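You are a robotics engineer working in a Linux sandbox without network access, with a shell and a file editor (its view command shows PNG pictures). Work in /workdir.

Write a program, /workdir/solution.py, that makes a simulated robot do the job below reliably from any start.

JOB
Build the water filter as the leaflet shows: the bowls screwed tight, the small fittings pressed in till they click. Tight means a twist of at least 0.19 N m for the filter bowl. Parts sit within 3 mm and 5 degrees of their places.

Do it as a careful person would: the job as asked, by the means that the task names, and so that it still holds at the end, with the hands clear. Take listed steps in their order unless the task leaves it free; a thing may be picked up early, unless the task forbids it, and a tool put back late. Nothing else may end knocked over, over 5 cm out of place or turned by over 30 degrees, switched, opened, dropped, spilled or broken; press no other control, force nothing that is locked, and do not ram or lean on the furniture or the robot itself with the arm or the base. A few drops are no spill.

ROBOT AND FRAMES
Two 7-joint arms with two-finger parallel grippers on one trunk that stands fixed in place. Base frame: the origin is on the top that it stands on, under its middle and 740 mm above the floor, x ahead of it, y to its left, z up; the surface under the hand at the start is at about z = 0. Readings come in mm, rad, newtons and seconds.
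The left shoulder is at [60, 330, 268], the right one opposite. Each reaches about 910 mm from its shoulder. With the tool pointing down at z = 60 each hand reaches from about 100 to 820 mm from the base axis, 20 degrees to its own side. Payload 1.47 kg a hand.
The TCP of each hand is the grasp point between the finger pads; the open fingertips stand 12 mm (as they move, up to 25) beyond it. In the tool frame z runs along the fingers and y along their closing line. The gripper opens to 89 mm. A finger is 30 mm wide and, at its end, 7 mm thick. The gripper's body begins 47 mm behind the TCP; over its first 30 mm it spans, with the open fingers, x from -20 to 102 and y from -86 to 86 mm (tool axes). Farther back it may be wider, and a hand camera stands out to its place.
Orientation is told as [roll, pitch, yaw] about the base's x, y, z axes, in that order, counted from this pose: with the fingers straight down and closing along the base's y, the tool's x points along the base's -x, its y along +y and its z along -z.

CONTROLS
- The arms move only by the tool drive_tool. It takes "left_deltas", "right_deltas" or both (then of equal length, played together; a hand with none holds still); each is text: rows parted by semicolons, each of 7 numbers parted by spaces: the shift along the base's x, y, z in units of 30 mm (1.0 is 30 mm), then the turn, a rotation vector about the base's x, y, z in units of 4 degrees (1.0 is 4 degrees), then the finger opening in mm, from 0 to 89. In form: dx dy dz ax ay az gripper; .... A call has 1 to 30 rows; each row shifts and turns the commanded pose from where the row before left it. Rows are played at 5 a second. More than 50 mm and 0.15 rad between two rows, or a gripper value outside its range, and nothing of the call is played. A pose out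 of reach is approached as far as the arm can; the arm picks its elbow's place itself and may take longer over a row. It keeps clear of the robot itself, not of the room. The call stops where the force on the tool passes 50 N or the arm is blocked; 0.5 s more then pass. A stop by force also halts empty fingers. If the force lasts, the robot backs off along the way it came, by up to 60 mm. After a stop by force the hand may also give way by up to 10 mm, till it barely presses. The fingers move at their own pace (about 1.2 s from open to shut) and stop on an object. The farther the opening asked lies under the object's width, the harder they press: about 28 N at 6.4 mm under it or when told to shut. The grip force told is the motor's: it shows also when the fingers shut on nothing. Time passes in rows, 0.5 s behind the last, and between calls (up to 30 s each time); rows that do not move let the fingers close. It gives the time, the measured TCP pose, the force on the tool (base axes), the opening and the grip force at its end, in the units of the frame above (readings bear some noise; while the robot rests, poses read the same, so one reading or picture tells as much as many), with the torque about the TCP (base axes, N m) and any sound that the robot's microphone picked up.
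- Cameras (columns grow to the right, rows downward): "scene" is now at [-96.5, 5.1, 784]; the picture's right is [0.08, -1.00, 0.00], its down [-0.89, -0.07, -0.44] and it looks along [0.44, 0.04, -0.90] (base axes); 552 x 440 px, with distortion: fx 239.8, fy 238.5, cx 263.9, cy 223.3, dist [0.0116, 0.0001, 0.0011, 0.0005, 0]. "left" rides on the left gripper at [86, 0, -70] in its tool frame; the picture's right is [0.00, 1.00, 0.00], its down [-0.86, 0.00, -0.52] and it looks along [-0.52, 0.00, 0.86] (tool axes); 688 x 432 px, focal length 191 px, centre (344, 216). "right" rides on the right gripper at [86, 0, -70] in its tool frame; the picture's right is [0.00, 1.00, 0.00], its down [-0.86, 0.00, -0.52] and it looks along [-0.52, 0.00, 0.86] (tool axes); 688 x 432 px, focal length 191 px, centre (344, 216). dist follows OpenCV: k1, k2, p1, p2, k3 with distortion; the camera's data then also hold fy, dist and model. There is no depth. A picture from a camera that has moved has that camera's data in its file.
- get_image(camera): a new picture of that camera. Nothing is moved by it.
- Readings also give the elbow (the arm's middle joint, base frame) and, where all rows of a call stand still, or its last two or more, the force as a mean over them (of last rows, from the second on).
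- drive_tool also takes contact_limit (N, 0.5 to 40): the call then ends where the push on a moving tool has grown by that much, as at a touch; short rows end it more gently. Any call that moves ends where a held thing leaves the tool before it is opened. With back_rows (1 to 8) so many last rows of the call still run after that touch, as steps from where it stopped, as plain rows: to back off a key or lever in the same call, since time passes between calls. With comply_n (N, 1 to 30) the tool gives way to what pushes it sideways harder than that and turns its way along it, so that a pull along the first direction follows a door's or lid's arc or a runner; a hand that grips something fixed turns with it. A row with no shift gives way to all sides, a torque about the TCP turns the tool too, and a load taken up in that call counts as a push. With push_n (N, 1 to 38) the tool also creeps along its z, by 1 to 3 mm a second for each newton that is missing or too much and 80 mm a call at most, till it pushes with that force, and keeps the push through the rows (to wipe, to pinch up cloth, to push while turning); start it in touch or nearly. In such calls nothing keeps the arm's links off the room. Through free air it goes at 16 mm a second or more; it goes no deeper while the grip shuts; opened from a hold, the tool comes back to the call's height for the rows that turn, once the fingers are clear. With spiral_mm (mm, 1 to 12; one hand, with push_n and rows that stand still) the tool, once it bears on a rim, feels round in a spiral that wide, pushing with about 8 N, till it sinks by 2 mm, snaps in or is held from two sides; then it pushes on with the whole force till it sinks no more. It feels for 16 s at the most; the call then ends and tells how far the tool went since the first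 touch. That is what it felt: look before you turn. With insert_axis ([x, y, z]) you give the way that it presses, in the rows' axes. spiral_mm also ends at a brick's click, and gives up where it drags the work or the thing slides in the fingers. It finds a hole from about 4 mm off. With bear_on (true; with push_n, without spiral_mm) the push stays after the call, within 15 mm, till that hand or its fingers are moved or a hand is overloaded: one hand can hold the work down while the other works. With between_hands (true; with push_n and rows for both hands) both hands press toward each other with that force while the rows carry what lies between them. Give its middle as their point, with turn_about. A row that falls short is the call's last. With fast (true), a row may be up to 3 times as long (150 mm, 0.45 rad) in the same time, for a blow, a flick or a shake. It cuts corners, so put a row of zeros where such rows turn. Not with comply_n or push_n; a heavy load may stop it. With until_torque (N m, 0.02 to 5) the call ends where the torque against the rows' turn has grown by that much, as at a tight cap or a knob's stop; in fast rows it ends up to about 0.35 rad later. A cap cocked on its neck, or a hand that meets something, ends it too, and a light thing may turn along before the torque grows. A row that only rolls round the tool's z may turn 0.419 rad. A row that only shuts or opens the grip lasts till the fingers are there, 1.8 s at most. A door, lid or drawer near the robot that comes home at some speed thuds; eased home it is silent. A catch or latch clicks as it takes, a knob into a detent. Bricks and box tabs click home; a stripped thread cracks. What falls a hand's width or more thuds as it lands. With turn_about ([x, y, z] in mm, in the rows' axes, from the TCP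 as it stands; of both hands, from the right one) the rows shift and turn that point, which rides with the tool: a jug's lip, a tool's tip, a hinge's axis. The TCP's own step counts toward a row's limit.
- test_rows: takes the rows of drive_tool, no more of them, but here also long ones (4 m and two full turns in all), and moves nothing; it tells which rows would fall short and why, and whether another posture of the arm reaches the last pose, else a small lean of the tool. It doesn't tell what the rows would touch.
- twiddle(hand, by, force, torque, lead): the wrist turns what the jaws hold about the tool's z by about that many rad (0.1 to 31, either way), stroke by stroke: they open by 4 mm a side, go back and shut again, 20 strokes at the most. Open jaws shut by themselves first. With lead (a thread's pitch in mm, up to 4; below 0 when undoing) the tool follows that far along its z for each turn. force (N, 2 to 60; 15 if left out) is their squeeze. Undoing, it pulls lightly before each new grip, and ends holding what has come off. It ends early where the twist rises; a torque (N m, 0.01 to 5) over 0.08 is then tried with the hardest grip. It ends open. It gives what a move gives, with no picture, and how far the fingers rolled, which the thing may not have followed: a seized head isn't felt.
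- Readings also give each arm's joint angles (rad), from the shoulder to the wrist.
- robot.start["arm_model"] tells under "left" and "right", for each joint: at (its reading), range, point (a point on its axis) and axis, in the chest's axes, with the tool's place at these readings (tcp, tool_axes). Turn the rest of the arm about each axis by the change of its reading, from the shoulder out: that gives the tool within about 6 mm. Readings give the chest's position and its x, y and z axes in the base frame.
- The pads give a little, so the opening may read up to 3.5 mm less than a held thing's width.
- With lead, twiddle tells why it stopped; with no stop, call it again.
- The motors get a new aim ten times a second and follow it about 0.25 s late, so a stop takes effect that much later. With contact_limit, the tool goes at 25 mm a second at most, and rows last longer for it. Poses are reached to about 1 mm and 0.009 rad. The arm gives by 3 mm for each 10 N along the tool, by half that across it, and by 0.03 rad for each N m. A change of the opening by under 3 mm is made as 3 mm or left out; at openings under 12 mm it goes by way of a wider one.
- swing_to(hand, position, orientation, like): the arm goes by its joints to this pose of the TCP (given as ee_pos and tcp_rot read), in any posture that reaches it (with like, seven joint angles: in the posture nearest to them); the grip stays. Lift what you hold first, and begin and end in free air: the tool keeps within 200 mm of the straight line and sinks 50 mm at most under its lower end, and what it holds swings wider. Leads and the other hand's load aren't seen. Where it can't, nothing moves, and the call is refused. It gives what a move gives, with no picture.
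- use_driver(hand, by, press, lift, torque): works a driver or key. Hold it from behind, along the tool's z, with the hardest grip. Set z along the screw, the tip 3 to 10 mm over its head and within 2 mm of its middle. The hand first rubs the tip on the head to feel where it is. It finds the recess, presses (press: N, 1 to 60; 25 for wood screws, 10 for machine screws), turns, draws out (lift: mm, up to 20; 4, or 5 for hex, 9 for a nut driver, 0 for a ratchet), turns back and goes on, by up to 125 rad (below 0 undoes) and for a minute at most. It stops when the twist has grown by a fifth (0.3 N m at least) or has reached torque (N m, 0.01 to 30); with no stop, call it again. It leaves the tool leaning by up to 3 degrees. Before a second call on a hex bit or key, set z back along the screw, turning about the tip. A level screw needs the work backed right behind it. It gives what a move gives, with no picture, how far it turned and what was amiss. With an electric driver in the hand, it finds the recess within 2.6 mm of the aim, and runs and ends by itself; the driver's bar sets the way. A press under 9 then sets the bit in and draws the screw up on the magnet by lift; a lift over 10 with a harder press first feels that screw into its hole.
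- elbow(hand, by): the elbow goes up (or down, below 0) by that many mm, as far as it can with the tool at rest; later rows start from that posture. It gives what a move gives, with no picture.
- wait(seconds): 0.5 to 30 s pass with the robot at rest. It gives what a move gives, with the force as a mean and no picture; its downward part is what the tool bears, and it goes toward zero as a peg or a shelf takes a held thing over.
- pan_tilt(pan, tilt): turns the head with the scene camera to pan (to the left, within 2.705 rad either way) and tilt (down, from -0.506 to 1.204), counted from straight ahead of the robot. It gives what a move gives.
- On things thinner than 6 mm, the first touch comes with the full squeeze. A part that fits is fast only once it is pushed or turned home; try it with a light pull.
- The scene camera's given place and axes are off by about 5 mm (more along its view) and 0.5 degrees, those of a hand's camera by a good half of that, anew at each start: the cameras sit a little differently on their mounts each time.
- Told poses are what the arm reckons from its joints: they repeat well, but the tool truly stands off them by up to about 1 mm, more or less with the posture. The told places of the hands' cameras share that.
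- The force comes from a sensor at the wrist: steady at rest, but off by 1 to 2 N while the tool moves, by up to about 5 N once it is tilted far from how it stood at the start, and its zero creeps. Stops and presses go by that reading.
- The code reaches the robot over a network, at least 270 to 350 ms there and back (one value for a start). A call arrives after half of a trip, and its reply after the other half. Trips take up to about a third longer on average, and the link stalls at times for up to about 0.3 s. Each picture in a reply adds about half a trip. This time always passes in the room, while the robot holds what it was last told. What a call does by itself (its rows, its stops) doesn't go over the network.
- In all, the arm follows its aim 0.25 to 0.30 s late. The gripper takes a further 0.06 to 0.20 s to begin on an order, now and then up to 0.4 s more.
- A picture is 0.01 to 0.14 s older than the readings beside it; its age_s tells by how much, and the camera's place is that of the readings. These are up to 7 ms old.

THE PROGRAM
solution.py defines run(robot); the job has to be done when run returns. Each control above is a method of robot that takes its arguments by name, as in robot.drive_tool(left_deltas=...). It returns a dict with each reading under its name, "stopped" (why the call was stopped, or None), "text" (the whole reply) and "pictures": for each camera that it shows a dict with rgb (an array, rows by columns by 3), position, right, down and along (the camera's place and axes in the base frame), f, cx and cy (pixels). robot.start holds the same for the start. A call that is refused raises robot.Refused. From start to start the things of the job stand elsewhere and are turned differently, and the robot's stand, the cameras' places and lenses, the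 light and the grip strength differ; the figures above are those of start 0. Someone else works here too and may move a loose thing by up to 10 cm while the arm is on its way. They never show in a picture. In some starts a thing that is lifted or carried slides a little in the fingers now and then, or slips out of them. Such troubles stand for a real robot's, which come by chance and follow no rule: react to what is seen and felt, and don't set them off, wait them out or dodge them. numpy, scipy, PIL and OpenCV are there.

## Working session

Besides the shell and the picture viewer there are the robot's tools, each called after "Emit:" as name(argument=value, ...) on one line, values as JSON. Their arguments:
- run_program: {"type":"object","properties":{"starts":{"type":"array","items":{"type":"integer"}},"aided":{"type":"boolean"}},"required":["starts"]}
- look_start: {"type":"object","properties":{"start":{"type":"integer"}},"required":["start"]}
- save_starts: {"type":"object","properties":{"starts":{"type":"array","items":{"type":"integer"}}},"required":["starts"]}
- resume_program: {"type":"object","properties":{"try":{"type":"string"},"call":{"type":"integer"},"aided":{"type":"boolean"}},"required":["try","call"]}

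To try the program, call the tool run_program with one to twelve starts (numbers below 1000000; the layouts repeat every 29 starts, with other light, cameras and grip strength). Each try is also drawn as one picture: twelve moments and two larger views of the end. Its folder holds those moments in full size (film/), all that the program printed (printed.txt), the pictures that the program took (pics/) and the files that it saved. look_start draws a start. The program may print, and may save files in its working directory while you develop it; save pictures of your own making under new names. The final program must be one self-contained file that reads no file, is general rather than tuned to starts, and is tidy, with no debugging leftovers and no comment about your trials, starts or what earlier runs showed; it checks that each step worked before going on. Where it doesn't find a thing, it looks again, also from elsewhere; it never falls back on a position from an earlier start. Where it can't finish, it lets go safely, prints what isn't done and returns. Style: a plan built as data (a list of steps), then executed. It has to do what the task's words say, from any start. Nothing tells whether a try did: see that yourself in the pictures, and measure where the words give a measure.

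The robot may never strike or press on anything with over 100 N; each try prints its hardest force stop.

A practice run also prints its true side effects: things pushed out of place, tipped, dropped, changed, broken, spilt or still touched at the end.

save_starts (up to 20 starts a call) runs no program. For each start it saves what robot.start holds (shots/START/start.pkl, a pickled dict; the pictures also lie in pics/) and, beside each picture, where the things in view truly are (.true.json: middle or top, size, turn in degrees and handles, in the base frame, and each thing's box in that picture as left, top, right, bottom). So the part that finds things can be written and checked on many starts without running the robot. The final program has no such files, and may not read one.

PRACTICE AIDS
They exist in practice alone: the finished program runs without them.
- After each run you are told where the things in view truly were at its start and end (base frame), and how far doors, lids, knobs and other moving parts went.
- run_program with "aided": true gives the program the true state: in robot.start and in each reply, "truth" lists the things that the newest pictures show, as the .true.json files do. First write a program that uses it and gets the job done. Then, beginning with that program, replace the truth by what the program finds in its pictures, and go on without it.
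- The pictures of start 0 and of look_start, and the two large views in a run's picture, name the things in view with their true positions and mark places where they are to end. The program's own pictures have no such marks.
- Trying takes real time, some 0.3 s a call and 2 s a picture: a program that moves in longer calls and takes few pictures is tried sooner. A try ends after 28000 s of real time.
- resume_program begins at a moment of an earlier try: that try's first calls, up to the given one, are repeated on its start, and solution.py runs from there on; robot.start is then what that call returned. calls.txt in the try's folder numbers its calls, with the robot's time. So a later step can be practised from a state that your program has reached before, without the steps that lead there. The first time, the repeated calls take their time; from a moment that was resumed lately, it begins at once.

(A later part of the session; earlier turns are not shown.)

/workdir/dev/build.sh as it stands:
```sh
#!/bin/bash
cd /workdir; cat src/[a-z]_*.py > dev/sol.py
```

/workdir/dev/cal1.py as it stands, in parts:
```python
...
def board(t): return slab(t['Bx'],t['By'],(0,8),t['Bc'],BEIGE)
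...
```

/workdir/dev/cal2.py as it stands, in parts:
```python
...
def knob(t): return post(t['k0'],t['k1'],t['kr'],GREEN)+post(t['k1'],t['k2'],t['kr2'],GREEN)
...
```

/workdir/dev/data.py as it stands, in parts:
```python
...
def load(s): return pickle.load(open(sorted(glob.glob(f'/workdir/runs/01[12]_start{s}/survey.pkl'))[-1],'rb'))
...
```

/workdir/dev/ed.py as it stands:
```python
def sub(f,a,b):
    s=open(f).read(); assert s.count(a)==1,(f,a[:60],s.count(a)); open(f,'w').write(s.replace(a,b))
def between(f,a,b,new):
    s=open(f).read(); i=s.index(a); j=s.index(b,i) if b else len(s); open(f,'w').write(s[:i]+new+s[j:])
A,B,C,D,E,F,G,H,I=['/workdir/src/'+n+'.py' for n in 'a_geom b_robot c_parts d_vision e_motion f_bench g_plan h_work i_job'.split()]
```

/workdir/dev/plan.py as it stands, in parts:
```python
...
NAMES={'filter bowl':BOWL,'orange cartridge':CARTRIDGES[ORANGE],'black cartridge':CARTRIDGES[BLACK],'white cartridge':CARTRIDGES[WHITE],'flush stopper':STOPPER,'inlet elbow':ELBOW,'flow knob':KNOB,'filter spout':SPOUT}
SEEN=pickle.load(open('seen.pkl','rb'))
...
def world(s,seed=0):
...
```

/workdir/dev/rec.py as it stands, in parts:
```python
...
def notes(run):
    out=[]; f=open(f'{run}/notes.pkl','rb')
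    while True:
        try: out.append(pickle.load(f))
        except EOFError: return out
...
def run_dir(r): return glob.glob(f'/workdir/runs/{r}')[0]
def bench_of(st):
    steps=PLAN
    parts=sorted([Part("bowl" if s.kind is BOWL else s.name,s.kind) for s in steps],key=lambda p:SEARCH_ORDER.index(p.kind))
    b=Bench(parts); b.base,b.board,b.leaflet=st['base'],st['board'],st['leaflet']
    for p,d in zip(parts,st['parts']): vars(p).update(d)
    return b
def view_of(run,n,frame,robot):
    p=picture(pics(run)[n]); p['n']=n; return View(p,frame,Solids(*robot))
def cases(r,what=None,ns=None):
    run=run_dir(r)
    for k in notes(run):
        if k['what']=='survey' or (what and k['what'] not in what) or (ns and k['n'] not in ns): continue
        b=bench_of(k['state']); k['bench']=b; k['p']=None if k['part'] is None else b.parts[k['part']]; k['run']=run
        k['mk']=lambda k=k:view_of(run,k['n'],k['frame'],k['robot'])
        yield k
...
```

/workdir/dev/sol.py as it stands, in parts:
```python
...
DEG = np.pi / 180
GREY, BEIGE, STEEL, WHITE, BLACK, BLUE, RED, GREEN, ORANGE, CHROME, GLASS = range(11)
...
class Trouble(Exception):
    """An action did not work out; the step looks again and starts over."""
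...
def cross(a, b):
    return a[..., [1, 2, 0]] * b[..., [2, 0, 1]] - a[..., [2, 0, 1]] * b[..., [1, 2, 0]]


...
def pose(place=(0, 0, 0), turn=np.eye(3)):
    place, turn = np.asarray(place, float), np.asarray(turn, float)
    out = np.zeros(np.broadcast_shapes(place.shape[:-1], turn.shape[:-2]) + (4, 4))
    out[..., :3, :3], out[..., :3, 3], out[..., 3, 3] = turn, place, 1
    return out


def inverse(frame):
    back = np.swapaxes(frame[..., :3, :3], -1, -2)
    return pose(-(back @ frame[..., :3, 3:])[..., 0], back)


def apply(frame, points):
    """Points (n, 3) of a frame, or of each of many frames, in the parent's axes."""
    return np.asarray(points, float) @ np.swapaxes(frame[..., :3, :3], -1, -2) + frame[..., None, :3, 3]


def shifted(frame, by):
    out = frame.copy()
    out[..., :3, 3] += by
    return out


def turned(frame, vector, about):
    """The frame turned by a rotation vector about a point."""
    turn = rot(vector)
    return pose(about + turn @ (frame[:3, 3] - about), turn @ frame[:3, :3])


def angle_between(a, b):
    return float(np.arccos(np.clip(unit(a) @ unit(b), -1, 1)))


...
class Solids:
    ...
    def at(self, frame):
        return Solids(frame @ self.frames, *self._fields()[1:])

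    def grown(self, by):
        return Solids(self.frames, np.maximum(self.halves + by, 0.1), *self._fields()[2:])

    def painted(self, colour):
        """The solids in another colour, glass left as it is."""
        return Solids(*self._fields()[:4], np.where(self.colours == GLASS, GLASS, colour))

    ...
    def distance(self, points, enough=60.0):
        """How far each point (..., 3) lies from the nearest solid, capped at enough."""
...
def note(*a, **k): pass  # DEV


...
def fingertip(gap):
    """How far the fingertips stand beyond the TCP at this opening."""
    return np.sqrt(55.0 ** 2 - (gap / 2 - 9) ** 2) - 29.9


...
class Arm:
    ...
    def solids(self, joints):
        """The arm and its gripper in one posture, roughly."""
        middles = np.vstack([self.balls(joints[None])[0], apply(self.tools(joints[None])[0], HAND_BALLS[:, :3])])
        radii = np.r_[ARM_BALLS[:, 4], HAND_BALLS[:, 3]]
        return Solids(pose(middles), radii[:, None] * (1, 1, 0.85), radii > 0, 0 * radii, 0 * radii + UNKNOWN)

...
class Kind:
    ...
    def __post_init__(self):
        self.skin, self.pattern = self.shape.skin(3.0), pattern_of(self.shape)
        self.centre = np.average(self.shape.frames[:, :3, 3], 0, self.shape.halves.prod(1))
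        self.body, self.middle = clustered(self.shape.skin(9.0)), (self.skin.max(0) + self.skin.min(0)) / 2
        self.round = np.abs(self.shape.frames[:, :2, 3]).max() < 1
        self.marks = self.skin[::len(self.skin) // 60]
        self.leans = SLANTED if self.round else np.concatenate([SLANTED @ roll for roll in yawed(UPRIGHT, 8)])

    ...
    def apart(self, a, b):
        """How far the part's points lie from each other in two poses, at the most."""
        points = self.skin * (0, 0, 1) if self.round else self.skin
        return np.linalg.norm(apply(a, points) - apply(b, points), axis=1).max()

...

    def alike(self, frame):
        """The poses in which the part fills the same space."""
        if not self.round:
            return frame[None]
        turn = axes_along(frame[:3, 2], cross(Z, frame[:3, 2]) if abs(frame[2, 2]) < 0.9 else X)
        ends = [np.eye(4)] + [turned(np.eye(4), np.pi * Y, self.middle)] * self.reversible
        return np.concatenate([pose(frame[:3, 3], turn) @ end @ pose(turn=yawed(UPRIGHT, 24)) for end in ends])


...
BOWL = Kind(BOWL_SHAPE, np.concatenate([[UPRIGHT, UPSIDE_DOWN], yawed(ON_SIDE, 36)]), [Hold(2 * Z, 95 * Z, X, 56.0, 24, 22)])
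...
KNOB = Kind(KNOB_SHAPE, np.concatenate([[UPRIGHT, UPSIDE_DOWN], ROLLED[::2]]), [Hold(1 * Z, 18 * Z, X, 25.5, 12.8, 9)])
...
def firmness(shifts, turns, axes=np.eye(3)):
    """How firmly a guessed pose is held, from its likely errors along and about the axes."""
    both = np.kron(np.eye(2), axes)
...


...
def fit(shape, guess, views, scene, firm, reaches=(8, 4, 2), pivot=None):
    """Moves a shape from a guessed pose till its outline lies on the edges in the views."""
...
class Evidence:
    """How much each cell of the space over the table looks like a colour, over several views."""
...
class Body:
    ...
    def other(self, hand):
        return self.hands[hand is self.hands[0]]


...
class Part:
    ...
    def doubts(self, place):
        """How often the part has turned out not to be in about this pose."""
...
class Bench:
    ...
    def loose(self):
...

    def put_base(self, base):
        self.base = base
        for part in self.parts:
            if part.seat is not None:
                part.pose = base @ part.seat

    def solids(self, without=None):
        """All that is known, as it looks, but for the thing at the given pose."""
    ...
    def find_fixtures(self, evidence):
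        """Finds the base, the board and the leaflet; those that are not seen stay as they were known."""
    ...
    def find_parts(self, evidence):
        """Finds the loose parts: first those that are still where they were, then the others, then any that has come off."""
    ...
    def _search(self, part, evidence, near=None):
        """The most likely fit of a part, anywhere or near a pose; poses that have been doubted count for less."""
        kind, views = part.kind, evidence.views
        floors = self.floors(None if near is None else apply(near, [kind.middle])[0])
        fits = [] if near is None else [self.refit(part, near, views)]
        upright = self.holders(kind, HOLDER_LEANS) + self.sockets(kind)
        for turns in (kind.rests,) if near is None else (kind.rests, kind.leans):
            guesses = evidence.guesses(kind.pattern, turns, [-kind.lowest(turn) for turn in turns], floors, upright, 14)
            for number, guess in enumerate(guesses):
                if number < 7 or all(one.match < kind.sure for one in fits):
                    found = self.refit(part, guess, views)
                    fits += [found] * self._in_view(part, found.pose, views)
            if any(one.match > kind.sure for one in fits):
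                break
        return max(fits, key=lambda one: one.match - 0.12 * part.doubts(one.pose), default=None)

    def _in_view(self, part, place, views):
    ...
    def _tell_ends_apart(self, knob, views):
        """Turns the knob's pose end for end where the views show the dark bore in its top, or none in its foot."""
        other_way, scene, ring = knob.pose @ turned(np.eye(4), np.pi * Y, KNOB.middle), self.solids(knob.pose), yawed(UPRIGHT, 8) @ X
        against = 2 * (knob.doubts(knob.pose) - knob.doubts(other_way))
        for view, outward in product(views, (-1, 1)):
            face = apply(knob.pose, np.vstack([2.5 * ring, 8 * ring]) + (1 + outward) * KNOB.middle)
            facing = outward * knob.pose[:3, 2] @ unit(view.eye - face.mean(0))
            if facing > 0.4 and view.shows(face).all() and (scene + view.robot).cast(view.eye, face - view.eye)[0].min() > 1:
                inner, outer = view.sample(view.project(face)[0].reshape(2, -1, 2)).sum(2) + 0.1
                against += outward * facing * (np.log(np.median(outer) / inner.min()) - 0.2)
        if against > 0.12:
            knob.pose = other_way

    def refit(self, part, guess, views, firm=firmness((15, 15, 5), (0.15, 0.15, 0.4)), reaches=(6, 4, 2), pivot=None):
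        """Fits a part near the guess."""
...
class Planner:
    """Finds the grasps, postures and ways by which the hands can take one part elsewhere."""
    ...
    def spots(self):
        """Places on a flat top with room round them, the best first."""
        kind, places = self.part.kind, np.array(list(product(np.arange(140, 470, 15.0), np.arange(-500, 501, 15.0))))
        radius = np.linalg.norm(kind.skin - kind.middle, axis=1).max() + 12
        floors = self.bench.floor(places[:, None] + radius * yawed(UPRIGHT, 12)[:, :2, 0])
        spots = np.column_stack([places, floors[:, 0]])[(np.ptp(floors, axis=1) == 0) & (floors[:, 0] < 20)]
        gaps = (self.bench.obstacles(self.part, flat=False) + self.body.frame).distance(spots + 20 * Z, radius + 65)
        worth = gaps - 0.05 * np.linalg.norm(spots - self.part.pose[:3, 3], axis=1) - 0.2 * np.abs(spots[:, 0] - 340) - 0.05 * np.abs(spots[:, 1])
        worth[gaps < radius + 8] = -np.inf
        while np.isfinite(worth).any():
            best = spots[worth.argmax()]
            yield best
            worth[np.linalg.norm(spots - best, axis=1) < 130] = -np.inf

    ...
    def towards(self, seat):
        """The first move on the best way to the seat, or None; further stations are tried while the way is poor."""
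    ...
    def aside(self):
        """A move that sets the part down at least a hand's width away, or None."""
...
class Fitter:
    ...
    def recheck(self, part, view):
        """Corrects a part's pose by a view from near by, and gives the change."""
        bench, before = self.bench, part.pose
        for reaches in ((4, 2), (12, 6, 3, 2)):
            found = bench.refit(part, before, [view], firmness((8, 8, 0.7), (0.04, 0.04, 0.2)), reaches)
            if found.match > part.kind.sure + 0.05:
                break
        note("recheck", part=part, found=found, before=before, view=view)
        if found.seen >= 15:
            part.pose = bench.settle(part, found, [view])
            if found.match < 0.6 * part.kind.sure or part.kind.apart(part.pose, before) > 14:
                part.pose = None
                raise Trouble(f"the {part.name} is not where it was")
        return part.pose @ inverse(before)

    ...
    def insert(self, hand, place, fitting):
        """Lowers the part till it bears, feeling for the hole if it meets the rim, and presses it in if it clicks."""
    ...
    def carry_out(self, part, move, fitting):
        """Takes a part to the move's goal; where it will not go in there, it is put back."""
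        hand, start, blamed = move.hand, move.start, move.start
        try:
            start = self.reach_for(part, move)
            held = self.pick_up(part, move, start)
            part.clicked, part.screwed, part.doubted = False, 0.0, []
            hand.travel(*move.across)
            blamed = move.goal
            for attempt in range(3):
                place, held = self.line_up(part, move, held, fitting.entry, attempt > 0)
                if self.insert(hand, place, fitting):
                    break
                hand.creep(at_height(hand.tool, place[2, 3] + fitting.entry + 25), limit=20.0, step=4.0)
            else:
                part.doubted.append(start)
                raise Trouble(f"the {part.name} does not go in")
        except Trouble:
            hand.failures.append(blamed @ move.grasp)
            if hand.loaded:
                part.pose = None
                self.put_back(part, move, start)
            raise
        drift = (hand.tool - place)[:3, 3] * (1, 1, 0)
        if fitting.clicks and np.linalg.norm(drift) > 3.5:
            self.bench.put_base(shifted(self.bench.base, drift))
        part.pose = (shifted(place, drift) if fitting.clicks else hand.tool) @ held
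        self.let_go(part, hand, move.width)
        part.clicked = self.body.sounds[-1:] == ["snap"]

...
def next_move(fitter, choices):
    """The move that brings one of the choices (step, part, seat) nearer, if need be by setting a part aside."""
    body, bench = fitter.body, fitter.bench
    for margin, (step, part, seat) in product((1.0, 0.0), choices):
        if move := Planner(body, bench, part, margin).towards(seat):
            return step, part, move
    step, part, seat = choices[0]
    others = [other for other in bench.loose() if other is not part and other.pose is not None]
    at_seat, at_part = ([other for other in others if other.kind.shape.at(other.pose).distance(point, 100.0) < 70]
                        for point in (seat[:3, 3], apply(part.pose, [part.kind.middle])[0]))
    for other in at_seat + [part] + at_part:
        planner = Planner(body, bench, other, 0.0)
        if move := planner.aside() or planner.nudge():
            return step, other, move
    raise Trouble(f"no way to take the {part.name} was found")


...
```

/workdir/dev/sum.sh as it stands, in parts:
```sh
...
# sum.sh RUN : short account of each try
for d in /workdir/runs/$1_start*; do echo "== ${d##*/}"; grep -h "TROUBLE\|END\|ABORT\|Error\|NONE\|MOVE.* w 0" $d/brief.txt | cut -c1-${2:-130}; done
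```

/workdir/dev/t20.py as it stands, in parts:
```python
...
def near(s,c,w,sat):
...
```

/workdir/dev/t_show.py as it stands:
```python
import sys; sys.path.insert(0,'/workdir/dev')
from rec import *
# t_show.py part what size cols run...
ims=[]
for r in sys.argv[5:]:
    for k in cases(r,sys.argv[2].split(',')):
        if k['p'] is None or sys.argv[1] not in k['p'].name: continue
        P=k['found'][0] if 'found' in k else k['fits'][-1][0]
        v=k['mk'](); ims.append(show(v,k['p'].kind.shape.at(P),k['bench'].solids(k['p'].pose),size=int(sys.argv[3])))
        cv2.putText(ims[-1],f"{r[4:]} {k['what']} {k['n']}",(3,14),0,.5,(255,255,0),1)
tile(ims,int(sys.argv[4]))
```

View /tmp/m.png

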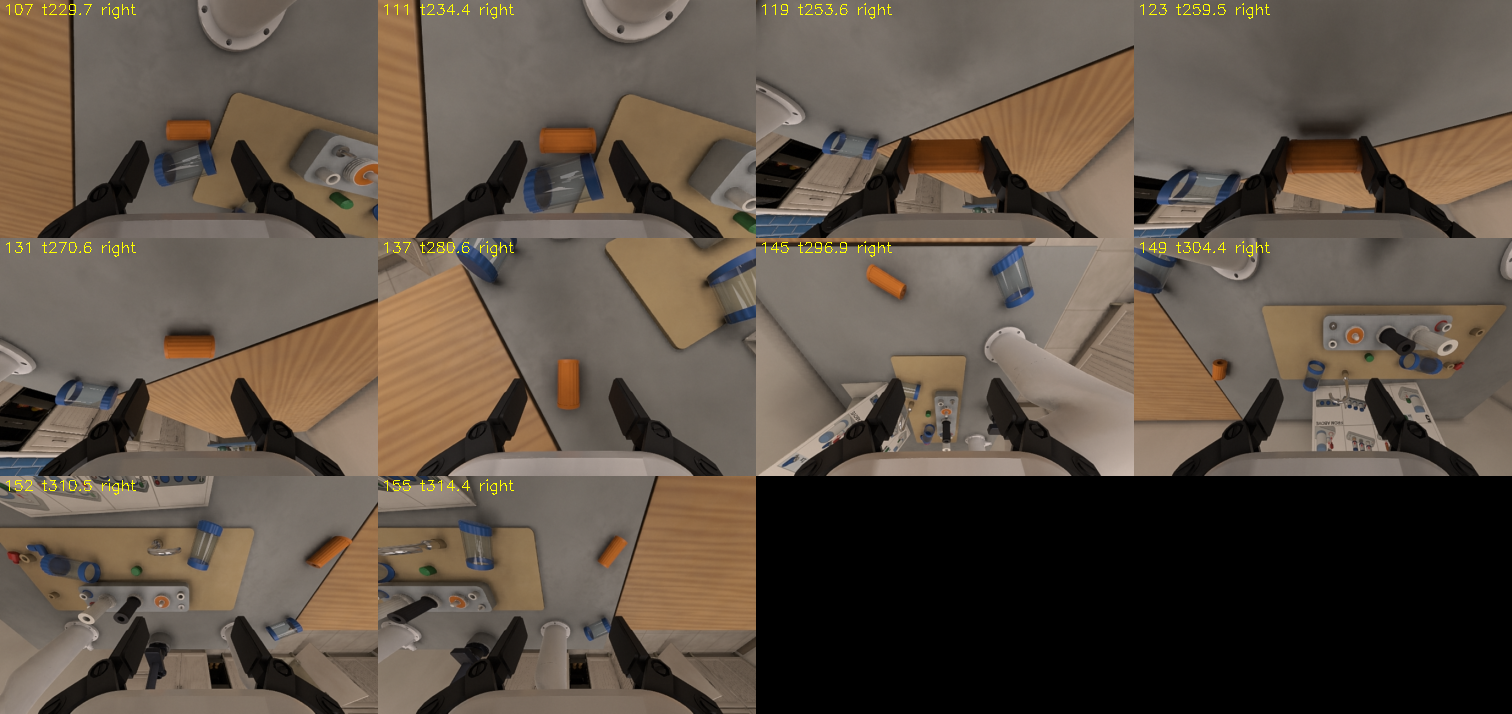

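```bash
cd /workdir; cat dev/plan.py; cat dev/planall.sh
```

```text
from data import *
import json,sys,time
NAMES={'filter bowl':BOWL,'orange cartridge':CARTRIDGES[ORANGE],'black cartridge':CARTRIDGES[BLACK],'white cartridge':CARTRIDGES[WHITE],'flush stopper':STOPPER,'inlet elbow':ELBOW,'flow knob':KNOB,'filter spout':SPOUT}
SEEN=pickle.load(open('seen.pkl','rb'))
class Fake:
    def __init__(s,st): s.start=st
def world(s,seed=0):
    rng=np.random.default_rng(seed+s); st=pickle.load(open(f'../shots/{s%29}/start.pkl','rb')); th={}
    for c in ['scene','left','right']:
        for t in json.load(open(f'../shots/{s%29}/pics/000_{c}.true.json'))['things']: th[(t['name'],tuple(t['centre']))]=t
    body=Body(Fake(st)); parts=[]; b=Bench(parts)
    for t in th.values():
        c=np.array(t['centre'],float); n=t['name']
        if 'base' in n: b.base=pose((c[0],c[1],8)); b.board=pose((c[0]+62,c[1],0))
        elif 'leaf' in n: R=rot(Z*(t['yaw']+90)*DEG); b.leaflet=pose(np.r_[c[:2],0]-96*R[:,0],R)
        elif n in NAMES:
            k=NAMES[n]
            if k is SPOUT: R=rot(Z*np.pi/2)@rot(-Y*t['tilt']*DEG)
            elif t['tilt']==0: R=rot(Z*(np.pi/2 if k is ELBOW else 0))
            elif t['tilt']==180: R=UPSIDE_DOWN
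            elif k is ELBOW: R=rot(Z*rng.uniform(0,7))@[ON_SIDE,ON_OTHER_SIDE][rng.integers(2)]
            else: R=rot(Z*(t['yaw']*DEG+np.pi*rng.integers(2)))@ON_SIDE
            P=pose(c-R@(k.middle+(1.85*Z if k is KNOB else 0)),R); parts.append(Part(n,k,P))
    if seed==0 and s in SEEN:
        b.base,b.board,b.leaflet,pp=SEEN[s]; parts[:]=[Part(n,NAMES[n],P) for n,P in pp]
    return body,b
def desc(m):
    A,B=m.start@m.grasp,m.goal@m.grasp
    return '%s%.0f>%.0f@%.0f h%.0f'%(m.hand.name[0],np.arccos(-A[2,2].clip(-1,1))/DEG,np.arccos(-B[2,2].clip(-1,1))/DEG,np.arctan2(-B[1,2],-B[0,2])/DEG,m.across[0,2,3])
STAGES=[[(CARTRIDGES[c],(*SEATS[c],44)) for c in (BLACK,WHITE,ORANGE)],*[[(BOWL,(*SEATS[c],40))] for c in (BLACK,WHITE,ORANGE)],[(STOPPER,(*RED_SOCKET,34))],[(ELBOW,(*BLUE_SOCKET,34))],[(KNOB,(*KNOB_SHAFT,38))],[(SPOUT,(*SPOUT_SOCKET,34))]]
import collections
WHY=collections.Counter(); _w=Planner._worked_out
def _wo(s,*a):
    m=_w(s,*a); WHY[s.why]+=1; return m
Planner._worked_out=_wo
class Sim(Fitter):
    def __init__(s,body,bench): s.body,s.bench,s.in_doubt,s.line,s.n=body,bench,False,'',0
    def carry_out(s,part,move,fitting):
        nm=part.name.split()[0 if 'cartr' in part.name else 1][:2]
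        s.line+=' '+nm+':'+desc(move).split('@')[0]+('' if fitting not in (ON_A_TOP,IN_A_HOLE) else '%s(%d,%d)'%('UP' if move.goal[2,2]>.9 else 'BED',*move.goal[:2,3]))
        part.pose=move.goal; s.body.active=move.hand; part.clicked=fitting.clicks; s.n+=1
    def push_aside(s,part,move):
        s.line+=' PUSH:'+desc(move).split('@')[0]+'%s'%(move.goal-move.start)[:2,3].round(); part.pose=move.goal; s.n+=1
    def recheck(s,*a): pass
    def confirm(s,*a): pass
    def inspect(s,*a): pass
    def screw_tight(s,*a): pass
Hand.look=lambda s:None
PLAN=[[s._replace(finish=None) for s in PLAN if s.stage==g] for g in range(1,9)]
def solve(s,seed=0):
    body,b=world(s,seed); f=Sim(body,b); t00=time.process_time(); WHY.clear()
    for stage in PLAN:
        n0=f.n
        while steps:=[st for st in still_open(b,stage) if any(p.kind is st.kind for p in b.loose())]:
            try:
                advance(f,steps)
                if f.n-n0>4+len(stage): raise Trouble('loop')
            except Trouble as e:
                st=steps[0]; p=min((p for p in b.loose() if p.kind is st.kind),key=lambda p:np.linalg.norm(p.pose[:3,3]-b.base[:3,3])); f.line+=' FAIL(%s %s)'%(st.name,p.pose[:2,3].round()); p.seat=pose(st.place); b.put_base(b.base); n0=f.n
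    print(f'{s}: n{len(b.parts)}',f.line,'t%.0f'%(time.process_time()-t00),flush=True)
if __name__=='__main__':
    for s in map(int,sys.argv[1:]): solve(s)
#!/bin/bash
cd /workdir/dev; export OMP_NUM_THREADS=1 OPENBLAS_NUM_THREADS=1
echo ${@:-$(seq 0 28)} | tr ' ' '\n' | xargs -P2 -n1 python3 plan.py > /tmp/plan.txt 2>&1; sort -n /tmp/plan.txt
```

```bash
cd /workdir/dev; cat > t_lean.py <<'EOF'
from plan import *
for s in range(29):
    body,b=world(s); th={}
    for c in ['scene','left','right']:
        for t in json.load(open(f'../shots/{s}/pics/000_{c}.true.json'))['things']: th[(t['name'],tuple(t['centre']))]=t
    odd=[(t['name'],t['centre'],t['tilt']) for t in th.values() if t['name'] in NAMES and 'spout' not in t['name'] and 'elbow' not in t['name'] and t['tilt'] not in (0,90,180)]
    touch=[]
    for p in b.parts:
        for q in b.parts:
            if p is not q and q.kind.round and abs(q.pose[2,2])<.9 and (g:=p.kind.shape.at(p.pose).distance(apply(q.pose,q.kind.skin)).min())<4: touch.append('%s<-%s %.1f'%(p.name,q.name,g))
    if odd or touch: print(s,'seen'*(s in SEEN),odd,touch)
EOF
python3 t_lean.py
```

```text
1 seen [('filter bowl', [306.0, -293.0, 36.0], 100)] []
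3 seen [('filter bowl', [421.0, -191.0, 37.0], 101)] []
4 seen [('filter bowl', [344.0, -276.0, 36.0], 89), ('flush stopper', [340.0, 359.0, 18.0], 91)] []
6 seen [('filter bowl', [405.0, 90.0, 36.0], 89), ('filter bowl', [290.0, -295.0, 31.0], 94)] ['filter bowl<-orange cartridge 1.0', 'orange cartridge<-filter bowl 1.4']
7 seen [('filter bowl', [378.0, -242.0, 37.0], 101)] []
8  [('filter bowl', [437.0, -289.0, 35.0], 89), ('flush stopper', [361.0, 360.0, 18.0], 91)] []
11  [('filter bowl', [428.0, -257.0, 36.0], 89)] ['filter spout<-filter bowl -0.7']
12 seen [('filter bowl', [296.0, -328.0, 36.0], 91)] []
13 seen [('filter bowl', [407.0, -220.0, 36.0], 89)] []
14  [] ['orange cartridge<-filter bowl 0.7', 'filter bowl<-orange cartridge 0.9']
15  [('filter bowl', [371.0, -280.0, 36.0], 89)] []
16  [('filter bowl', [368.0, -249.0, 35.0], 88), ('flush stopper', [331.0, 411.0, 18.0], 91)] []
17  [('filter bowl', [359.0, 216.0, 36.0], 89), ('filter bowl', [308.0, -294.0, 36.0], 89)] ['inlet elbow<-filter bowl -1.4']
19 seen [('filter bowl', [322.0, -340.0, 31.0], 94)] ['filter bowl<-orange cartridge 0.4', 'orange cartridge<-filter bowl 0.4']
20  [] ['filter bowl<-filter bowl -5.8', 'filter bowl<-filter bowl -0.1', 'flow knob<-filter bowl 1.0']
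21 seen [('filter bowl', [283.0, -361.0, 34.0], 97)] ['orange cartridge<-filter bowl -0.3']
24  [('filter bowl', [298.0, -278.0, 36.0], 91)] []
26  [] ['filter bowl<-filter bowl -4.5', 'filter bowl<-filter bowl -2.3']
27  [('filter bowl', [419.0, -156.0, 36.0], 91)] []
```

```bash
cd /workdir/dev; cat > /tmp/e4.py <<'EOF'
import sys; sys.path.insert(0,'/workdir/dev')
from ed import *
sub(C,'''    def alike(self, frame):''','''    def end_for_end(self, frame):
        return frame @ turned(np.eye(4), np.pi * Y, self.middle)

    def alike(self, frame):''')
sub(C,'''        ends = [np.eye(4)] + [turned(np.eye(4), np.pi * Y, self.middle)] * self.reversible
''','''        ends = [np.eye(4)] + [self.end_for_end(np.eye(4))] * self.reversible
''')
sub(C,'''        self.marks = self''','''        self.two_ended = self.round and not self.reversible
        self.marks = self''')
sub(F,'''other_way, scene, ring = knob.pose @ turned(np.eye(4), np.pi * Y, KNOB.middle), self''','''other_way, scene, ring = KNOB.end_for_end(knob.pose), self''')
sub(F,'''        return max(fits, key=lambda one: one.match - 0.12 * part.doubts(one.pose), default=None)
''','''        if fits and kind.two_ended:
            fits.append(self.refit(part, kind.end_for_end(max(fits, key=lambda one: one.match).pose), views))
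        return max(fits, key=lambda one: one.match - 0.12 * part.doubts(one.pose), default=None)
''')
sub(F,'''    def put_base(self''','''    def leaning_on(self, part):
        """The round parts that lie askew against this one, and might roll away without it."""
        askew = [other for other in self.loose() if other.pose is not None and other.kind.round and 0.04 < abs(other.pose[2, 2]) < 0.9]
        prop = part.kind.shape.at(part.pose)
        return [other for other in askew if other is not part and prop.distance(apply(other.pose, other.kind.skin)).min() < 4]

    def put_base(self''')
sub(I,'''        if move := Planner(body, bench, part, margin).towards(seat):''','''        for other in bench.leaning_on(part):
            if move := Planner(body, bench, other, margin).aside():
                return step, other, move
        if move := Planner(body, bench, part, margin).towards(seat):''')
between(H,'''        bench, before = self.bench, part.pose
''','''        if found.seen >= 15:''','''        bench, before, firm = self.bench, part.pose, firmness((8, 8, 0.7), (0.04, 0.04, 0.2))
        for reaches in ((4, 2), (12, 6, 3, 2)):
            found = bench.refit(part, before, [view], firm, reaches)
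            if found.match > part.kind.sure + 0.05:
                break
        note("recheck", part=part, found=found, before=before, view=view)
        if part.kind.two_ended and found.match < part.kind.sure:
            other_way = bench.refit(part, part.kind.end_for_end(before), [view], firm)
            if other_way.seen > 40 and other_way.match > max(found.match + 0.15, part.kind.sure):
                part.pose = other_way.pose
                raise Trouble(f"the {part.name} is the other way round")
''')
sub(H,'''                part.doubted.append(start)
                raise''','''                raise''')
sub(H,'''                part.pose = None
                self.put_back''','''                part.pose = None
                part.doubted.append(start)
                self.put_back''')
EOF
python3 /tmp/e4.py; cd /workdir; bash dev/build.sh; cat > dev/t_flip2.py <<'EOF'
import sys; sys.path.insert(0,'/workdir/dev')
from rec import *
firm=firmness((8,8,.7),(.04,.04,.2)); out=[]
for r in sys.argv[1:]:
    for k in cases(r,['recheck']):
        p=k['p']
        if not p.kind.two_ended or k['found'][1]>=p.kind.sure: continue
        p.pose=k['before']; o=k['bench'].refit(p,p.kind.end_for_end(k['before']),[k['mk']()],firm)
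        out.append('%s:%d %s %.2f>%.2f/%d%s'%(r[2:3]+r[9:],k['n'],p.name[:4],k['found'][1],o.match,o.seen,' FLIP'*int(o.seen>40 and o.match>max(k['found'][1]+.15,p.kind.sure))))
print(' | '.join(out))
run=run_dir('023_start106')
for k in [k for k in notes(run) if k['what']=='survey'][1:3]:
    b=bench_of(k['state']); p=next(p for p in b.loose() if p.kind is BOWL and p.pose[1,3]<-450); old=p.pose; p.pose=None
    ev=Evidence([view_of(run,*v) for v in k['views']]); b.find_fixtures(ev); b.find_parts(ev); print(old[:3,2].round(2),p.pose[:3,2].round(2),p.certain)
EOF
OMP_NUM_THREADS=1 python3 dev/t_flip2.py $(ls runs | grep -E "023_|021_|020_|017_"); bash dev/planall.sh 6 19 21 14
```

```text
734:267 bowl 0.29>0.05/233 | 750:191 bowl 0.74>0.62/304 | 130:800 flow 0.00>0.00/40 | 3106:368 bowl 0.62>0.89/365 FLIP | 3106:372 bowl 0.48>0.69/414 | 3106:445 bowl 0.62>0.89/369 FLIP | 3106:449 bowl 0.47>0.73/412 | 3106:521 bowl 0.63>0.90/367 FLIP | 3106:525 bowl 0.47>0.73/411 | 387:427 flus 0.74>0.42/69 | 387:556 flow 0.00>0.00/64
[-0.59  0.81 -0.  ] [ 0.59 -0.81 -0.  ] True
[-0.58  0.81 -0.  ] [ 0.58 -0.81 -0.  ] True
6: n10  bl:r15>15 wh:r45>45 bo:r49>45UP(380,-320) or:l30>60 bo:l30>60 bo:l30>60 bo:l15>15 st:l2>0BED(366,-155) st:l52>38 el:l2>0BED(331,-157) el:r60>30UP(366,359) el:l30>30 kn:l2>0 sp:l1>0UP(266,-55) t21
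14: n10  bl:r0>0 wh:l15>15 or:l15>30BED(473,-318) or:r38>52 bo:r30>60 bo:r0>0 bo:r38>52 st:l0>0BED(326,-200) st:r52>38 el:r38>52UP(368,310) el:r30>30 kn:l0>0 sp:l30>30UP(268,-105) t18
19: n10  bl:l0>0 wh:l53>38 bo:r15>0BED(325,-457) or:r38>52 bo:l52>38 bo:r30>60 bo:r38>52 st:l2>15BED(326,-200) st:r52>38 el:l3>0BED(331,-202) el:r60>30UP(368,310) el:l30>30 kn:l2>0 sp:l3>0UP(267,-104) t19
21: n10  bl:r0>0 wh:r30>60 bo:r17>15BED(335,-533) or:r15>15 bo:r45>45 bo:r15>15 bo:l52>38 st:l29>60BED(335,386) st:r52>38 PUSH:r20>20[-23. -55.] el:r6>0BED(316,172) el:r45>45UP(317,260) el:r30>30 kn:l2>0 sp:l30>30UP(217,-155) t33
```

```bash
cd /workdir/dev; python3 - <<'EOF'
from ed import *
sub(G,'''        kind, places = self.part.kind, np.array(list(product(np.arange(140, 470, 15.0), np.arange(-500, 501, 15.0))))
''','''        kind, across = self.part.kind, self.bench.board[1, 3] + np.arange(-495, 496, 15.0)
        places = np.array(list(product(np.arange(140, 470, 15.0), across)))
''')
EOF
cd /workdir; bash dev/build.sh; cat > dev/near.sh <<'EOF'
#!/bin/bash
# near.sh run-prefix : unusual lines
for d in /workdir/runs/$1_*; do echo "== ${d##*/}"; awk '/MOVE/{m=$3" "$4" "$5" "$6} /TROUBLE|spiral|in_hand2|LOST|NONE|pop/{print substr($0,1,125) " <" m ">"}' $d/brief.txt; done
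EOF
bash dev/near.sh 023 | awk '/start106/{s=1;next} /^==/{s=0} !s'
```

```text
== 023_start102
[147]   in_hand2 0.21/511 0.73/462 [-1.3  0.5 16.3][-0.2 -1.4 -0. ] err[ 0.6  0.2 -1.2] tilt2/2 <bowl left 0>0@-33 cam>
[301]   in_hand2 0.88/442 0.88/442 [3.4 0.3 2. ][-0.1  1.3  0.1] err[-0.  -0.1 -1. ] tilt2/2 <bowl right 29>60@-45 cam>
[389]   in_hand2 0.81/105 0.81/105 [ 1.3  0.1 -0. ][-0.   1.7  0. ] err[ 0.2  0.4 -1.6] tilt2/0 <flush stopper left 45>45@30>
== 023_start104
== 023_start107
[50] INSPECT white cartridge 3 LOST <>
[139]   in_hand2 0.45/173 0.69/168 [1.1 0.2 5.7][ 0.2  4.3 -0.1] err[ 0.5 -0.1 -1. ] tilt4/4 <white cartridge right 30>30@45>
[302]   in_hand2 0.70/569 0.80/570 [0.4 0.2 4.7][0.  3.1 0.1] err[-1.9 -0.5 -0.8] tilt93/92 <bowl left 0>0@-150 cam>
== 023_start110
[405]   in_hand2 0.68/116 0.68/116 [ 0.3 -0.6  2.9][ 0.1  0.7 -0.1] err[ 0.7 -2.  -1.7] tilt90/89 <inlet elbow left 41>60@120>
== 023_start111
[50] TROUBLE the right hand has lost what it held <black cartridge right 0>0@-140>
[137]   in_hand2 0.27/259 0.43/189 [-1.4  0.1 10.5][-0.  10.9  0. ] err[-2.7  2.3  0.6] tilt11/0 <white cartridge left 15>15@-45>
[507]   in_hand2 0.73/63 0.81/61 [-0.5  0.   0.1][ -0.  -11.2   0. ] err[-0.2  0.1  0.6] tilt11/0 <flow knob left 30>30@-90>
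== 023_start112
[111] TROUBLE the left hand has lost what it held <orange cartridge left 30>60@-90>
[524]   in_hand2 0.71/165 0.75/166 [-1.2  0.7  2.6][-0.  -2.1 -0. ] err[ 1.   0.4 -1.7] tilt2/2 yaw2 <inlet elbow left 60>30@45>
[531] TROUBLE the left hand has lost what it held <inlet elbow left 60>30@45>
== 023_start87
[122]   spiral [5.1 2.  1.8] F [-0.2  0.4  0.9] gap 33.9 [] <white cartridge right 52>38@-150>
[149] TROUBLE the left hand has lost what it held <orange cartridge left 38>52@-120>
[556] TROUBLE the flow knob is not where it was <flow knob left 0>0@-79>
```

```bash
cd /workdir; grep -E "^\[(1[2-5][0-9]|49[0-9]|5[012][0-9])\]" runs/023_start111/brief.txt | grep -v -E "round|sight" | cut -c1-150; grep -E "SURVEY|INSPECT" runs/023_start107/brief.txt | head -5| cut -c1-560;  grep -E "^\[(1[12][0-9])\]" runs/023_start87/brief.txt | grep -v -E "round" | cut -c1-150; OMP_NUM_THREADS=1 python3 dev/t_show.py white recheck,in_hand,confirm 300 6 023_start111 023_start107 023_start87
```

```text
[121]   recheck  0.92/140 [ 0.  -0.1  0.1][0.7 1.2 0. ] err[ 0.6 -0.2  0.2] tilt1/0
[124]   grip gap 34.8 off [-0.1  0.2  0.8] F [0.1 0.2 0.8]
[128]   in_hand 0.27/207 0.27/207 [ 2.7 -0.1 -0.3][ 0.   0.7 -0. ] err[ 2.2 -2.4 10. ] tilt1/0
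[137]   in_hand2 0.27/259 0.43/189 [-1.4  0.1 10.5][-0.  10.9  0. ] err[-2.7  2.3  0.6] tilt11/0
[146]   in_hand 0.30/147 0.52/123 [ 1.1 -0.3  1.3][ 0.   2.9 -0. ] err[-1.5  2.3 -0.9] tilt3/11
[149]   down [ 0.7 -1.2  4. ] F [ 2.7  0.4 -0.3] gap 34.3 []
[154]   confirm  0.93/77 [ 0.3 -0.2  0.2][ 0.1  0.  -0. ] err[ 0.5 -0.2  0.2] tilt0/0
[154] MOVE orange cartridge right 60>30@15 cam up w 35.0 [ 206. -307.   17.] -> [247. -47.  52.] final t310 cpu40
[492]   grip gap 25.9 off [-0.1 -0.2 -0.1] F [-0.2  0.7  0.1]
[496]   in_hand 0.69/48 0.69/48 [-0.2  0.1  1.4][-0.   0.9  0. ] err[-0.3  0.9 -0.7] tilt1/0
[507]   in_hand2 0.73/63 0.81/61 [-0.5  0.   0.1][ -0.  -11.2   0. ] err[-0.2  0.1  0.6] tilt11/0
[518]   in_hand 0.82/47 0.82/47 [ 1.1 -0.1 -1.1][ 0.   0.5 -0. ] err[ 0.2 -0.7  0.7] tilt1/11
[521]   down [0.2 0.2 3.3] F [-0.1  0.3  0.5] gap 25.9 []
[522]   press [ 0.2 -2.2 -4.4] F [-2.6  6.9 24. ] gap 25.9 ['snap']
[527]   confirm  0.94/48 [-0.   0.5 -0.3][-0.  0.  0.] err[-0.3  0.4 -0.4] tilt0/0
[36] SURVEY 8 base [245.5  35.1   8. ] leaflet True | bowl err[ 0.3 -0.5 -0.1] tilt90/90 | bowl err[ 0.  -0.5 -0.1] tilt90/90 | bowl err[ 0.7  0.2 -0.1] tilt90/90 | orange err[ 0.1 -0.3  0.1] tilt0/0 | flow k err[-0.2  0.2 -0. ] tilt0/0 | flush  err[ 0.3 -0.6 -1.1] tilt90/90 | inlet  err[-0.1  0.4 -0.3] tilt90/90 | black  err[-0.7  0.4  0.1] tilt0/0 | white  err[391.1 389.9 -26.6] tilt90/0? | spout err[-0.2 -0.1 -1.9] tilt5/4 yaw-0
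[50] INSPECT white cartridge 3 LOST
[85] SURVEY 15 base [245.3  35.    7.9] leaflet True | bowl err[-0.3 -1.2 -0. ] tilt90/90 | bowl err[-0.5 -0.3 -0.1] tilt90/90 | bowl err[-0.1  1.1 -0. ] tilt90/90 | orange err[-0.1 -0.5  0.1] tilt0/0 | flow k err[ 0.3  0.2 -0. ] tilt0/0 | flush  err[ 0.1 -0.3 -1.1] tilt90/90 | inlet  err[-0.1  0.7 -0.3] tilt90/90 | black  err[-1.2  0.4  0.1] tilt0/0 | white  err[-0.  -0.3  0.1] tilt0/0 | spout err[-0.3  0.2 -1.8] tilt5/4 yaw2
[601] INSPECT spout 3 [-2.1 -2.7 -1.5][ 2.8 -1.1 -3.7] err[-0.4  0.5 -2.3] tilt8/8 yaw0
[112]   in_hand 0.06/60 0.75/115 [-4.2  0.7  0.9][-0. -6.  0.] err[4.5 1.6 0.6] tilt6/179
[114]   sight 0.79/479 [-1.4 -0.8 -0.2][-0.  0. -0.]
[118]   in_hand 0.38/71 0.83/66 [ 4.2 -0.5 -1.9][ 0.1  2.2 -0.1] err[ 0.6 -0.4 -0.3] tilt2/174
[118]   sight 0.65/825 [-0.7 -0.2 -0.9][ 0. -0.  0.]
[121]   down [ 0.6  0.8 19.9] F [0.1 0.8 0.5] gap 33.9 []
[122]   spiral [5.1 2.  1.8] F [-0.2  0.4  0.9] gap 33.9 []
[127]   sight 0.72/606 [-1.4 -0.8 -0. ][-0. -0.  0.]
[127]   confirm  0.74/88 [-0.1 -0.5  0. ][ 0.1  0.  -0. ] err[-0.1 -1.1  0.1] tilt0/180
[127] MOVE orange cartridge left 38>52@-120 cam up w 35.0 [  76. -241.   17.] -> [246.  52.  52.] final t223 cpu30
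```

View /tmp/m.png

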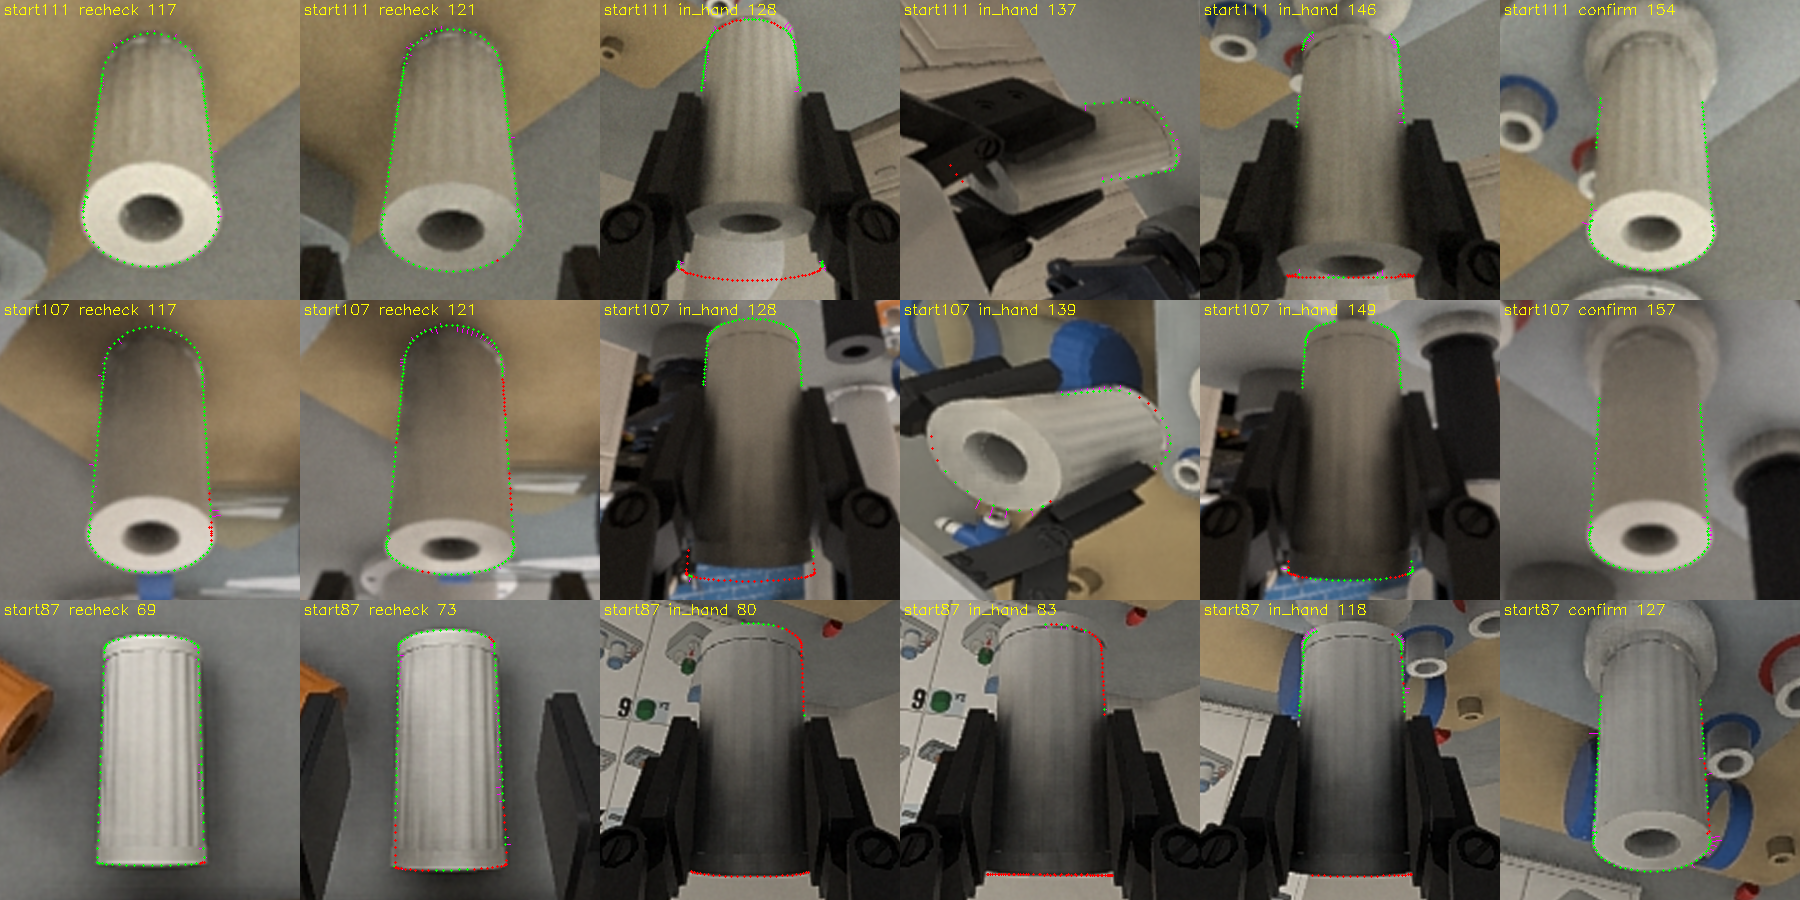

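```bash
cd /workdir; cat > dev/t_ih3.py <<'EOF'
import sys; sys.path.insert(0,'/workdir/dev')
from rec import *
def rated(bench,tool,gap,part,held,views):
    kind,out=part.kind,[]
    part.pose,grip=tool@held,apply(tool,[(0,0,fingertip(gap)-10)])[0]
    scene=bench.solids(part.pose); alike=scene[np.isin(scene.colours,kind.shape.colours)].grown(2.5)
    looks=(kind.shape+kind.details.painted(CHROME),scene+alike),(kind.shape.painted(CHROME)+kind.details.painted(BLACK),scene+alike[alike.colours!=GLASS].painted(CHROME))
    y=tool[:3,1]
    for pivot,drop,slack,reaches in [(0,0,1,(6,3,2))]+[(p*DEG,0,4,(14,7,3,2)) for p in range(-45,46,15)]+[(0,d,1.5,(7,4,2)) for d in (5,10,15,20)]:
        firm=firmness((2.5*slack,0.7,1.2*slack),(0.004,0.03*slack,0.004),tool[:3,:3]); guess=shifted(turned(part.pose,pivot*y,grip),drop*cross(y,cross(y,Z)))
        for j,(shape,things) in enumerate(looks):
            f=fit(shape,guess,views,things,firm,reaches,apply(inverse(guess),[grip])[0])
            out.append((f.match,f.seen,j,slack,pivot,kind.apart(f.pose,part.pose),angle_between(f.pose[:3,2],part.pose[:3,2]),drop,f.pose))
    return out
R=[]
for r in sys.argv[2:]:
    for k in cases(r,['in_hand']):
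        p=k['p']; ts=[t for t in k['truth'] if (p.name.split()[-1] if 'cartr' not in p.name else p.name) in t['name']]
        if not ts or not k['more']: continue
        views=[view_of(k['run'],*m) for m in k['more']]+[k['mk']()]
        def errs(P):
            c=apply(P,[p.kind.middle+(1.85*Z if p.kind is KNOB else 0)])[0]; t=min(ts,key=lambda t:np.linalg.norm(t['centre']-c)); tl=angle_between(P[:3,2],Z)/DEG
            return np.linalg.norm(c-t['centre']),min(abs(tl-t['tilt']),abs(180-tl-t['tilt']))
        gap={'bowl':56,'flush':18.5,'inlet':15.5,'flow':25.5,'spout':9.5}.get(p.name.split()[0],35.)
        R.append(dict(run=r,n=k['n'],name=p.name,prior=errs(k['tool']@k['held']),L=[(*o[:8],*errs(o[8])) for o in rated(k['bench'],k['tool'],gap,p,k['held'],views)]))
pickle.dump(R,open(sys.argv[1],'wb'))
EOF
cat > dev/t_ih4.py <<'EOF'
import pickle,numpy as np,itertools
R=pickle.load(open('/tmp/ih_a.pkl','rb'))+pickle.load(open('/tmp/ih_b.pkl','rb'))
R=[r for r in R if not (r['run']=='023_start106')]
def pick(L,slides,a,cap,dt):
    return max((o for o in L if slides or not o[7]),key=lambda o:o[0]-0.08*o[2]-0.01*o[3]-min(a*o[6],cap)-dt*min(o[5],15))
for r in R:
    a,b=pick(r['L'],0,.08,1,.003),pick(r['L'],1,.3,.1,.003)
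    if max(a[8],b[8])>4 or max(a[9],b[9])>4: print(r['run'],r['n'],r['name'],'prior %.0f/%.0f'%r['prior'],*['| %.2f: %.0f/%.0f'%(o[0],o[8],o[9]) for o in (a,b)])
for s,(a,cap),dt in itertools.product((0,1),((.08,1),(.3,.1),(.5,.1),(.5,.15)),(0,.003)):
    v=np.array([pick(r['L'],s,a,cap,dt) for r in R]); print(s,a,cap,dt,len(v),'bad',((v[:,8]>4)|(v[:,9]>4)).sum(),'mean',v[:,8:].mean(0).round(2),end=' ;; ')
EOF
(OMP_NUM_THREADS=1 python3 dev/t_ih3.py /tmp/ih_a.pkl $(ls runs | grep -E "021_") > /tmp/a.log 2>&1 &) ; OMP_NUM_THREADS=1 timeout 560 python3 dev/t_ih3.py /tmp/ih_b.pkl $(ls runs | grep -E "023_|020_|018_") 2>&1 | tail; sleep 15; cat /tmp/a.log; python3 dev/t_ih4.py
```

```text
021_start30 710 inlet elbow prior 1/6 | 0.53: 2/8 | 0.45: 2/6
021_start37 383 flush stopper prior 1/1 | 0.85: 2/5 | 0.85: 2/5
021_start57 58 black cartridge prior 11/0 | 0.40: 6/1 | 0.99: 2/0
021_start57 113 white cartridge prior 24/13 | 0.49: 21/4 | 0.43: 14/6
021_start57 514 inlet elbow prior 1/10 | 0.52: 1/10 | 0.52: 1/10
018_start55 90 spout prior 2/3 | 0.60: 6/2 | 0.60: 6/2
018_start55 249 inlet elbow prior 0/5 | 0.75: 0/5 | 0.75: 0/5
023_start111 137 white cartridge prior 10/0 | 0.42: 7/12 | 0.78: 1/1
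023_start111 507 flow knob prior 0/0 | 0.81: 1/11 | 0.73: 1/0
0 0.08 1 0 41 bad 9 mean [2.18 2.3 ] ;; 0 0.08 1 0.003 41 bad 9 mean [2.18 1.99] ;; 0 0.3 0.1 0 41 bad 8 mean [2.   1.69] ;; 0 0.3 0.1 0.003 41 bad 8 mean [2.   1.69] ;; 0 0.5 0.1 0 41 bad 8 mean [2.18 1.65] ;; 0 0.5 0.1 0.003 41 bad 8 mean [2.28 1.41] ;; 0 0.5 0.15 0 41 bad 8 mean [2.   1.69] ;; 0 0.5 0.15 0.003 41 bad 8 mean [2.1  1.45] ;; 1 0.08 1 0 41 bad 7 mean [2.01 1.65] ;; 1 0.08 1 0.003 41 bad 7 mean [2.01 1.67] ;; 1 0.3 0.1 0 41 bad 6 mean [1.95 1.35] ;; 1 0.3 0.1 0.003 41 bad 6 mean [1.81 1.34] ;; 1 0.5 0.1 0 41 bad 6 mean [2.   1.29] ;; 1 0.5 0.1 0.003 41 bad 6 mean [2.  1.3] ;; 1 0.5 0.15 0 41 bad 6 mean [1.81 1.34] ;; 1 0.5 0.15 0.003 41 bad 6 mean [1.81 1.34] ;; 
```

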